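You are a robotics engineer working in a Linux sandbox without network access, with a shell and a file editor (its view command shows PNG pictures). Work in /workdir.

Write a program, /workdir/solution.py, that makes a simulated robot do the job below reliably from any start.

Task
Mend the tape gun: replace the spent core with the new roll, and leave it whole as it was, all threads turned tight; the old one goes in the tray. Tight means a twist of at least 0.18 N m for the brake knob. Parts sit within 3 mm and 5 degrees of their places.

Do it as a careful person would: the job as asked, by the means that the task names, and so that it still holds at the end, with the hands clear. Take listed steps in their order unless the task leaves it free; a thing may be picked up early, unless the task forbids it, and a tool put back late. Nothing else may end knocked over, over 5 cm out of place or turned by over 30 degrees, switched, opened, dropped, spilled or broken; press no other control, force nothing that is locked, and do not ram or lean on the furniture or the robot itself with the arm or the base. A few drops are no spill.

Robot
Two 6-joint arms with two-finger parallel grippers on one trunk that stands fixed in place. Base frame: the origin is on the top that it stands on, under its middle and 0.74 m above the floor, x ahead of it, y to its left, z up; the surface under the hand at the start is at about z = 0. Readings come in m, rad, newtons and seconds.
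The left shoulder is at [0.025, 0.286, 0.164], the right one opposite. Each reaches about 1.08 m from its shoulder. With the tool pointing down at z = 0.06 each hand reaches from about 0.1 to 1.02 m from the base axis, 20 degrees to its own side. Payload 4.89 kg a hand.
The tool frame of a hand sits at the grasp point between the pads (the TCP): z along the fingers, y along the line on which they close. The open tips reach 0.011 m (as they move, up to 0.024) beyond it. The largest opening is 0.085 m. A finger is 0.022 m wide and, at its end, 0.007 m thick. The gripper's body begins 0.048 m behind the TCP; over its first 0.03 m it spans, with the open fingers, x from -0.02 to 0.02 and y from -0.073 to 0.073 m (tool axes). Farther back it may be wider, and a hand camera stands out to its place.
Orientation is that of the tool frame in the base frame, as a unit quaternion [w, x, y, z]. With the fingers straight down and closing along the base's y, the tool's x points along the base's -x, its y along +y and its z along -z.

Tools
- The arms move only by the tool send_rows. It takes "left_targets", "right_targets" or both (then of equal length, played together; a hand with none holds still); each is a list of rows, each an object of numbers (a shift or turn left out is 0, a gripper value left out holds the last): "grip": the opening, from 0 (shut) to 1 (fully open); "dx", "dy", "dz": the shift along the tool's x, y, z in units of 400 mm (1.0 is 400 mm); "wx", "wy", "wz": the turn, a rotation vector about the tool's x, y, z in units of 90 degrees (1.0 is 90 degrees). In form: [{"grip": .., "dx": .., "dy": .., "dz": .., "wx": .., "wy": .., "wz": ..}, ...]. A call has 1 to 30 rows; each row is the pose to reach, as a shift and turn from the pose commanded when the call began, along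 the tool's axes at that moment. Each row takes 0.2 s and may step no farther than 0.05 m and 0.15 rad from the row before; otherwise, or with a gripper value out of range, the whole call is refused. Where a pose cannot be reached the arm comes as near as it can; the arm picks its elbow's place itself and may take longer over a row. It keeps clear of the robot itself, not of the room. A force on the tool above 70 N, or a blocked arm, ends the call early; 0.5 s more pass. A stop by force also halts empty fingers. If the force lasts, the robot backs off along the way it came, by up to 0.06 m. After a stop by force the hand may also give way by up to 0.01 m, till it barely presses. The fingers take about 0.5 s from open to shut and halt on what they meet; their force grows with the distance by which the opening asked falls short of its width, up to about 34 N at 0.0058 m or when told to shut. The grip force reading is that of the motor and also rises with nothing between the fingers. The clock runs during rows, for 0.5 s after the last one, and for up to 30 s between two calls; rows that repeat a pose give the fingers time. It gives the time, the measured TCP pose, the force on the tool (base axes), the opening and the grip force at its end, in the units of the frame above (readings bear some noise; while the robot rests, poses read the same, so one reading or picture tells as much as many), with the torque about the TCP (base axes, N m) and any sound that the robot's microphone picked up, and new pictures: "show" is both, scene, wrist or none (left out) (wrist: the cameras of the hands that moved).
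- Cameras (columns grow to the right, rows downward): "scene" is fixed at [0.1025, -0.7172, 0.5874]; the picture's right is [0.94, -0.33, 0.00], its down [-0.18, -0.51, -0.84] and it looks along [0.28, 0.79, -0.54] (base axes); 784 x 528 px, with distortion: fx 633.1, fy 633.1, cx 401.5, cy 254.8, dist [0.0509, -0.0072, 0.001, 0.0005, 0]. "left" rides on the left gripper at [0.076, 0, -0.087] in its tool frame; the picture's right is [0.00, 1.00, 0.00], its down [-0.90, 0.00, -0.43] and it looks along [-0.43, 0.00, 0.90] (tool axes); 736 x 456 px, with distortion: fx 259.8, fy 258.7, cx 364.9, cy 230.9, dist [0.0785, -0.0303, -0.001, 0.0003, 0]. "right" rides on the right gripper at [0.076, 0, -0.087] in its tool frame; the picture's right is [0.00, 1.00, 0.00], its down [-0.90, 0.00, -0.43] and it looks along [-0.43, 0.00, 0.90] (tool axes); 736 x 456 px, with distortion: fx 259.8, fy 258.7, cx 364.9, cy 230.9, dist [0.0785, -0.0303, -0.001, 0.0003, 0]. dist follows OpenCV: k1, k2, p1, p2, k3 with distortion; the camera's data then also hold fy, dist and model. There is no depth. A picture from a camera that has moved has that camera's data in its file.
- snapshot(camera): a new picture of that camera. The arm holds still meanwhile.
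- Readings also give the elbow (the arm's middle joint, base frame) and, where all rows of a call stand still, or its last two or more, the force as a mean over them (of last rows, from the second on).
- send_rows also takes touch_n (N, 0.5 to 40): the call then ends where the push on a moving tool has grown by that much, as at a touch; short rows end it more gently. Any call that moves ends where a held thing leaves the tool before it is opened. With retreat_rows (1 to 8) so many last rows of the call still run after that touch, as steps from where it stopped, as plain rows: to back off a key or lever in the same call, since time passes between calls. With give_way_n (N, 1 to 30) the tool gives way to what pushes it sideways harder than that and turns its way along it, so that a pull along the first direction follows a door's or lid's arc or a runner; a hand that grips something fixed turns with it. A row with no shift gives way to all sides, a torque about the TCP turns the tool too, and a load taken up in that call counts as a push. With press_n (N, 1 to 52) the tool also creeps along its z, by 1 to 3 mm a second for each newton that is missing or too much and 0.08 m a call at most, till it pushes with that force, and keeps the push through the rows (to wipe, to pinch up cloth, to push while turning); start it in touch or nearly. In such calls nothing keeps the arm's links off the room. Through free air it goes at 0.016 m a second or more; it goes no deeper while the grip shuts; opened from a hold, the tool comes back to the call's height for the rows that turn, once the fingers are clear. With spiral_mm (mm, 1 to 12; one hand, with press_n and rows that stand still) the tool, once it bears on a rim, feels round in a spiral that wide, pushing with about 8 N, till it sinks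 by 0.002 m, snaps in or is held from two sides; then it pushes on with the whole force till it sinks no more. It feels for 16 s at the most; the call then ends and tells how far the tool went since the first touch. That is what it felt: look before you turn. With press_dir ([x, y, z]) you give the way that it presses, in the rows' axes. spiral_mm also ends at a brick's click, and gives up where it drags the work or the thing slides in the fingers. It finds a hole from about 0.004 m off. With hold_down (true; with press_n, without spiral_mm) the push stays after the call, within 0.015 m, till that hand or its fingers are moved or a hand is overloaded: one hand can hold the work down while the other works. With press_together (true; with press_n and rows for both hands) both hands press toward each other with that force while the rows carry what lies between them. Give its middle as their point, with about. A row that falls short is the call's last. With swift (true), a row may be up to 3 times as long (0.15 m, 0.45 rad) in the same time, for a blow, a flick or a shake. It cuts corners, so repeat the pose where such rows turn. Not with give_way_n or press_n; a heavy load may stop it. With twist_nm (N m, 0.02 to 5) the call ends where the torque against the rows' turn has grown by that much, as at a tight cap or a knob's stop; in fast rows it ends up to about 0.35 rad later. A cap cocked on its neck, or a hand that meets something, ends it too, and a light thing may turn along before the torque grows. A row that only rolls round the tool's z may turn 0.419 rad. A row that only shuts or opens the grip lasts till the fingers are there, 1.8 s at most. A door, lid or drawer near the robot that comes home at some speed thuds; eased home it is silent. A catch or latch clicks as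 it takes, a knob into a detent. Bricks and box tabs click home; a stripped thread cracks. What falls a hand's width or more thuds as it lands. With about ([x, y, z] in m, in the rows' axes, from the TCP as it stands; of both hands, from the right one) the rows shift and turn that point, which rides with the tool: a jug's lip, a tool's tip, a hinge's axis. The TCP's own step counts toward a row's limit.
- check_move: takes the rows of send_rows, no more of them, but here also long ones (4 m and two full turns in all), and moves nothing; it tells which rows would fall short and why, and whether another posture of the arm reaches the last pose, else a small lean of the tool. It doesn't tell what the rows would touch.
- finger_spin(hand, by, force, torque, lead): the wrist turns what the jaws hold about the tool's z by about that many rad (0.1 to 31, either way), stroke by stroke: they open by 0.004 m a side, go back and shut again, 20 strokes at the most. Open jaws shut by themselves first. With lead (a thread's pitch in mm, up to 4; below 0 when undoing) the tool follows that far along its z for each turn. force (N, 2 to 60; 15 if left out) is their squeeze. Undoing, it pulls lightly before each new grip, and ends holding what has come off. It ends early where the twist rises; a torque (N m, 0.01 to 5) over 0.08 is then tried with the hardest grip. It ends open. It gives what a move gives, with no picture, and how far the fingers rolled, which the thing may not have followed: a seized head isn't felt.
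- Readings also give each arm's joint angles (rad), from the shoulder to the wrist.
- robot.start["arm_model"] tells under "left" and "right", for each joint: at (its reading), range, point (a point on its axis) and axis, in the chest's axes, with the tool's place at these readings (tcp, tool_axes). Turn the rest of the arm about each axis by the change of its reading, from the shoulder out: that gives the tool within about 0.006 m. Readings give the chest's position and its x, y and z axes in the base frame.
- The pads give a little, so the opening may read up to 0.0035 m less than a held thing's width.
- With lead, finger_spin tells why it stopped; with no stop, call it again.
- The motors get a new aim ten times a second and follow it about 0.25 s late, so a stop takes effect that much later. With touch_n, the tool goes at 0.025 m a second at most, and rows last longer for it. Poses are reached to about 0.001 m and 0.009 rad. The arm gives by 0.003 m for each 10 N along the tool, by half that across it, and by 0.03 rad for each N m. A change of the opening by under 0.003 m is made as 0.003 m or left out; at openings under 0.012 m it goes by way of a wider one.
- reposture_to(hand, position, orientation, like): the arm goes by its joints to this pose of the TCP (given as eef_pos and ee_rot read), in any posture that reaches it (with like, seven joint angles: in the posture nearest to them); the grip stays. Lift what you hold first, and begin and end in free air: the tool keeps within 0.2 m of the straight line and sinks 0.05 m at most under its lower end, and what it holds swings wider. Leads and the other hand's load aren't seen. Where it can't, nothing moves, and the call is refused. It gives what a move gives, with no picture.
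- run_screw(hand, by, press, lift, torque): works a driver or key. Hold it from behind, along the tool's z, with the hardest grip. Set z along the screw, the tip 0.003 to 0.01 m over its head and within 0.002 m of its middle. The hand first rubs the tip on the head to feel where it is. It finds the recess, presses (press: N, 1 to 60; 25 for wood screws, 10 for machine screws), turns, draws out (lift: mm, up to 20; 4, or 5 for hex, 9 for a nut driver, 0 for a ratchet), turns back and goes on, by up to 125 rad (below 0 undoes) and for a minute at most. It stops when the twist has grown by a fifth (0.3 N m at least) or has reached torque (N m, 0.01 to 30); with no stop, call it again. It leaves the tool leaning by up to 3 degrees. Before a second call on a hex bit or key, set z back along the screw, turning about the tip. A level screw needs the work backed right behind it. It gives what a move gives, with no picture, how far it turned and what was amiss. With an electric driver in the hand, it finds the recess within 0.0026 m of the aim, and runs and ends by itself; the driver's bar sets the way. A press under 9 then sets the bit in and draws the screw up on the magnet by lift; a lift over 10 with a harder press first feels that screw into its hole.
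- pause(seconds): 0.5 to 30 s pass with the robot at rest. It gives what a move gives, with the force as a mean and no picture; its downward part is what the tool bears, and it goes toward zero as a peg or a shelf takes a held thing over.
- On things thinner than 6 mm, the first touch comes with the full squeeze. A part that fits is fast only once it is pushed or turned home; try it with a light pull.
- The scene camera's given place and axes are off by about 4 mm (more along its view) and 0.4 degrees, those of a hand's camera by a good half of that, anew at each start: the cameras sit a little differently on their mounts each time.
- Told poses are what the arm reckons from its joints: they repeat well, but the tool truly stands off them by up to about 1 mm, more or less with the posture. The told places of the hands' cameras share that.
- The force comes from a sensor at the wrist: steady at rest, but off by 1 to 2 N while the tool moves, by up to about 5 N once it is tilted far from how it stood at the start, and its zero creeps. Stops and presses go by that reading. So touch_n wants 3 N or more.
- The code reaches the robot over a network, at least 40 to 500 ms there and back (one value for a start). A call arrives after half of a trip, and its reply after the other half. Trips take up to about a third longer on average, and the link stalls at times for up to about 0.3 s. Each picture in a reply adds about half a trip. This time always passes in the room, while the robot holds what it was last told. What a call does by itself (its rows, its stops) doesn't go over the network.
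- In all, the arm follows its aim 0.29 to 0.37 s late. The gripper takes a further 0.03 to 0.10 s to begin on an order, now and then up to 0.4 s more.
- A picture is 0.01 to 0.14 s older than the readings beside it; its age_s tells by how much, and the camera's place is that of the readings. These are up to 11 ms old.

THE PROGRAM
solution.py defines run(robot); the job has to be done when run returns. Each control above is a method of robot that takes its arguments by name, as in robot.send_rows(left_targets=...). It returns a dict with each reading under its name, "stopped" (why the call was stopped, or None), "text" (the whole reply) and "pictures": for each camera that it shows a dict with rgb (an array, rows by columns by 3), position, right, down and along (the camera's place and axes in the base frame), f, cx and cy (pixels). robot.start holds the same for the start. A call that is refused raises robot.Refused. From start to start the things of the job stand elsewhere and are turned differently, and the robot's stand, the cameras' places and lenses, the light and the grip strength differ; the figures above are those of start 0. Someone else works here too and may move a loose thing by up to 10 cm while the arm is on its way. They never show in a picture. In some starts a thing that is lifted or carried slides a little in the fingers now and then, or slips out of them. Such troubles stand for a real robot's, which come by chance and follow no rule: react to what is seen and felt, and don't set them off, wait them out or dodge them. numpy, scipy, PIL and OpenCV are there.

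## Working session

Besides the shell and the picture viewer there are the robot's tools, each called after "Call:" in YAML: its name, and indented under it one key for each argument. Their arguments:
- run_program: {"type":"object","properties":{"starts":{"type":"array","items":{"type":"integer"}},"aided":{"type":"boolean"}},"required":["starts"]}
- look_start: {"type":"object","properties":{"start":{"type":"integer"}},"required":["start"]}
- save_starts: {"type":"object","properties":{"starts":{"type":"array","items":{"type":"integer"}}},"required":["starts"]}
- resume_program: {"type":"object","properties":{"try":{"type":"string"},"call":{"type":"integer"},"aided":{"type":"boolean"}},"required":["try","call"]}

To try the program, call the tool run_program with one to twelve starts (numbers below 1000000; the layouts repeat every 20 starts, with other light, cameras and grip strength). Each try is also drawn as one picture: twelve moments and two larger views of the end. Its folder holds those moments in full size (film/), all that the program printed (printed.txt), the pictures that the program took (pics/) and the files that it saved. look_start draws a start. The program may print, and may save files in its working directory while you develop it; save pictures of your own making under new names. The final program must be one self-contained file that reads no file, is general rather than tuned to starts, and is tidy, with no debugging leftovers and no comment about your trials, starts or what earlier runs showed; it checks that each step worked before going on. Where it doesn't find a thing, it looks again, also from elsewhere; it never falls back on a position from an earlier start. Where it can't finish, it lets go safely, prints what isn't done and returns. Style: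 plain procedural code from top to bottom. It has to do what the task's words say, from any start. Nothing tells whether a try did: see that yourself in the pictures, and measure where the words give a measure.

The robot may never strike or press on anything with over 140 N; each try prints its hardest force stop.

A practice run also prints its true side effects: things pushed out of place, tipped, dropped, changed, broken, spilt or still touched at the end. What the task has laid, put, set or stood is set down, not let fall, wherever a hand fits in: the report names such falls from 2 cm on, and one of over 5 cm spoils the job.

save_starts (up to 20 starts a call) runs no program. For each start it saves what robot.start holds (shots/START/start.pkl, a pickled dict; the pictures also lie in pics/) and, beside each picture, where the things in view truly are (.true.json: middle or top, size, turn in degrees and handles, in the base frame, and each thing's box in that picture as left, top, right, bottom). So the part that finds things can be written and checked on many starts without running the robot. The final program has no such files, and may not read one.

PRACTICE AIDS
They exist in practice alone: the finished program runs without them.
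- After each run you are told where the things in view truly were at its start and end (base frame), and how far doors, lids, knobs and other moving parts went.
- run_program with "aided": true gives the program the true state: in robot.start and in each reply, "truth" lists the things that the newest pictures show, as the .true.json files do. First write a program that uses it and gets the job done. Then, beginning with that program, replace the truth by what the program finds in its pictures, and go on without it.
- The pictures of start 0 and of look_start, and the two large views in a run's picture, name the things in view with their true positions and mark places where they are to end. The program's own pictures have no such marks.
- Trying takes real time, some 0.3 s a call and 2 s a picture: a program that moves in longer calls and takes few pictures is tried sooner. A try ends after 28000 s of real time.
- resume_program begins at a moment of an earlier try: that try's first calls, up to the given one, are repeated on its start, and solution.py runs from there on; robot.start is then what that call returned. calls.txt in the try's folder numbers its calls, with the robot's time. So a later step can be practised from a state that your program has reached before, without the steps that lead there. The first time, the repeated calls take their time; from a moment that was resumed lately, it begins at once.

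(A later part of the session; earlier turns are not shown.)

View /workdir/runs/048_start2012/film.png

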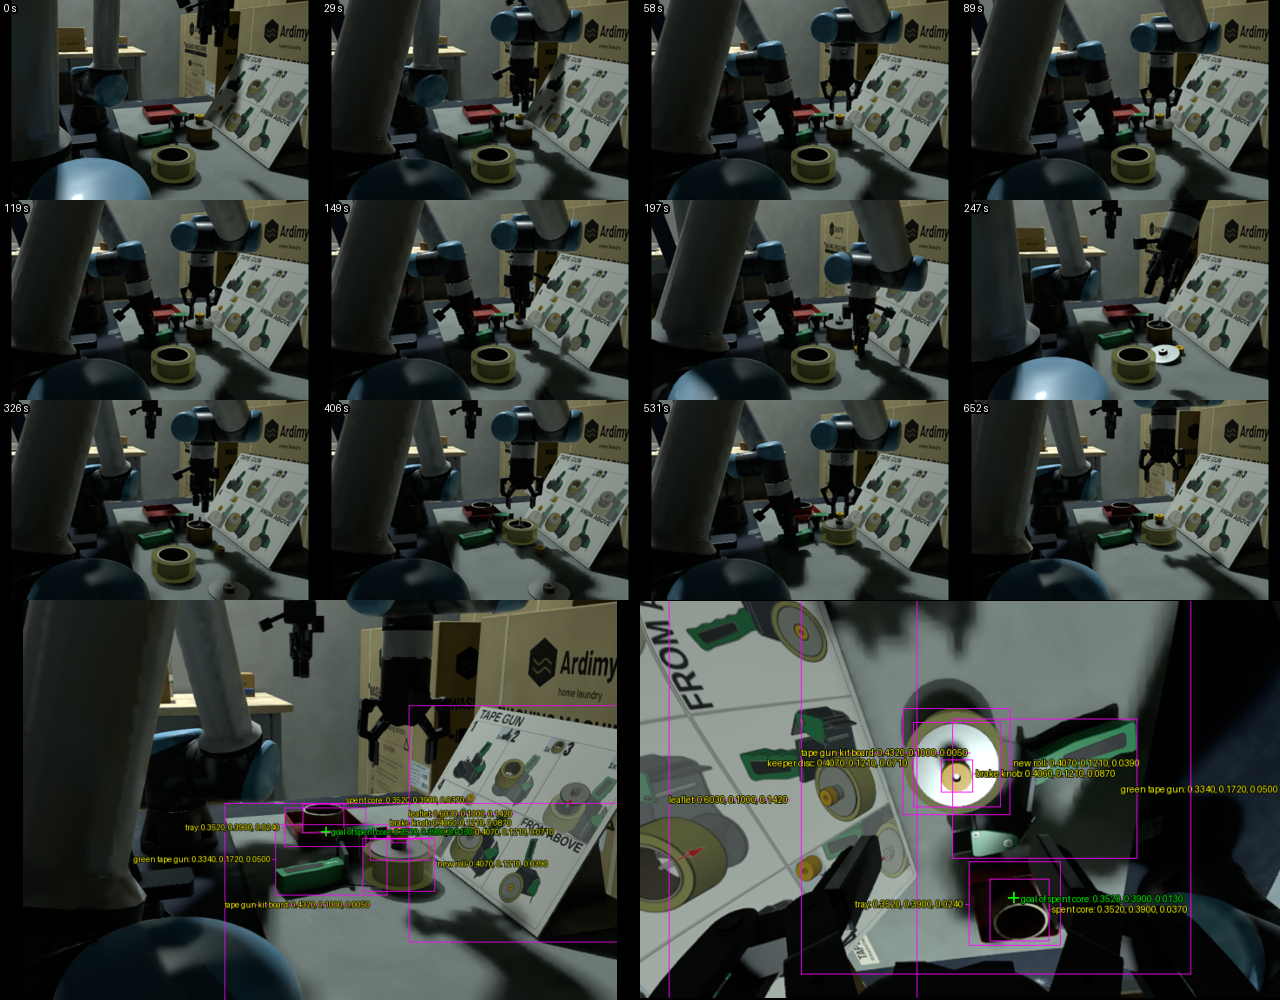

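```bash
cd /workdir; cmp solution.py dev/final.py && echo same; ls runs/048_start2012/pics | grep png | tr '\n' ' '; ls runs/048_start2012/film
```

```text
same
000_left.png 000_right.png 000_scene.png 004_right.png 007_right.png 010_right.png 012_right.png 014_right.png 017_right.png 019_right.png 022_right.png 031_right.png 034_right.png 140_right.png 142_right.png 144_right.png 146_right.png 150_right.png 166_right.png 168_right.png 171_right.png 173_right.png 175_right.png 177_right.png 181_right.png 185_right.png 189_right.png 206_right.png 208_right.png 210_right.png 212_right.png 214_right.png 216_right.png 221_right.png 241_right.png 243_right.png 247_right.png 249_right.png 251_right.png 253_right.png 257_right.png 267_right.png 276_right.png 278_right.png 280_right.png 282_right.png 284_right.png 286_right.png 290_right.png 300_right.png 308_right.png 311_right.png 313_right.png 315_right.png 322_right.png 325_right.png 329_right.png 338_right.png 347_right.png 349_right.png 406_right.png 408_right.png 00_0s.png
01_29s.png
02_58s.png
03_89s.png
04_119s.png
05_149s.png
06_197s.png
07_247s.png
08_326s.png
09_406s.png
10_531s.png
11_652s.png
```

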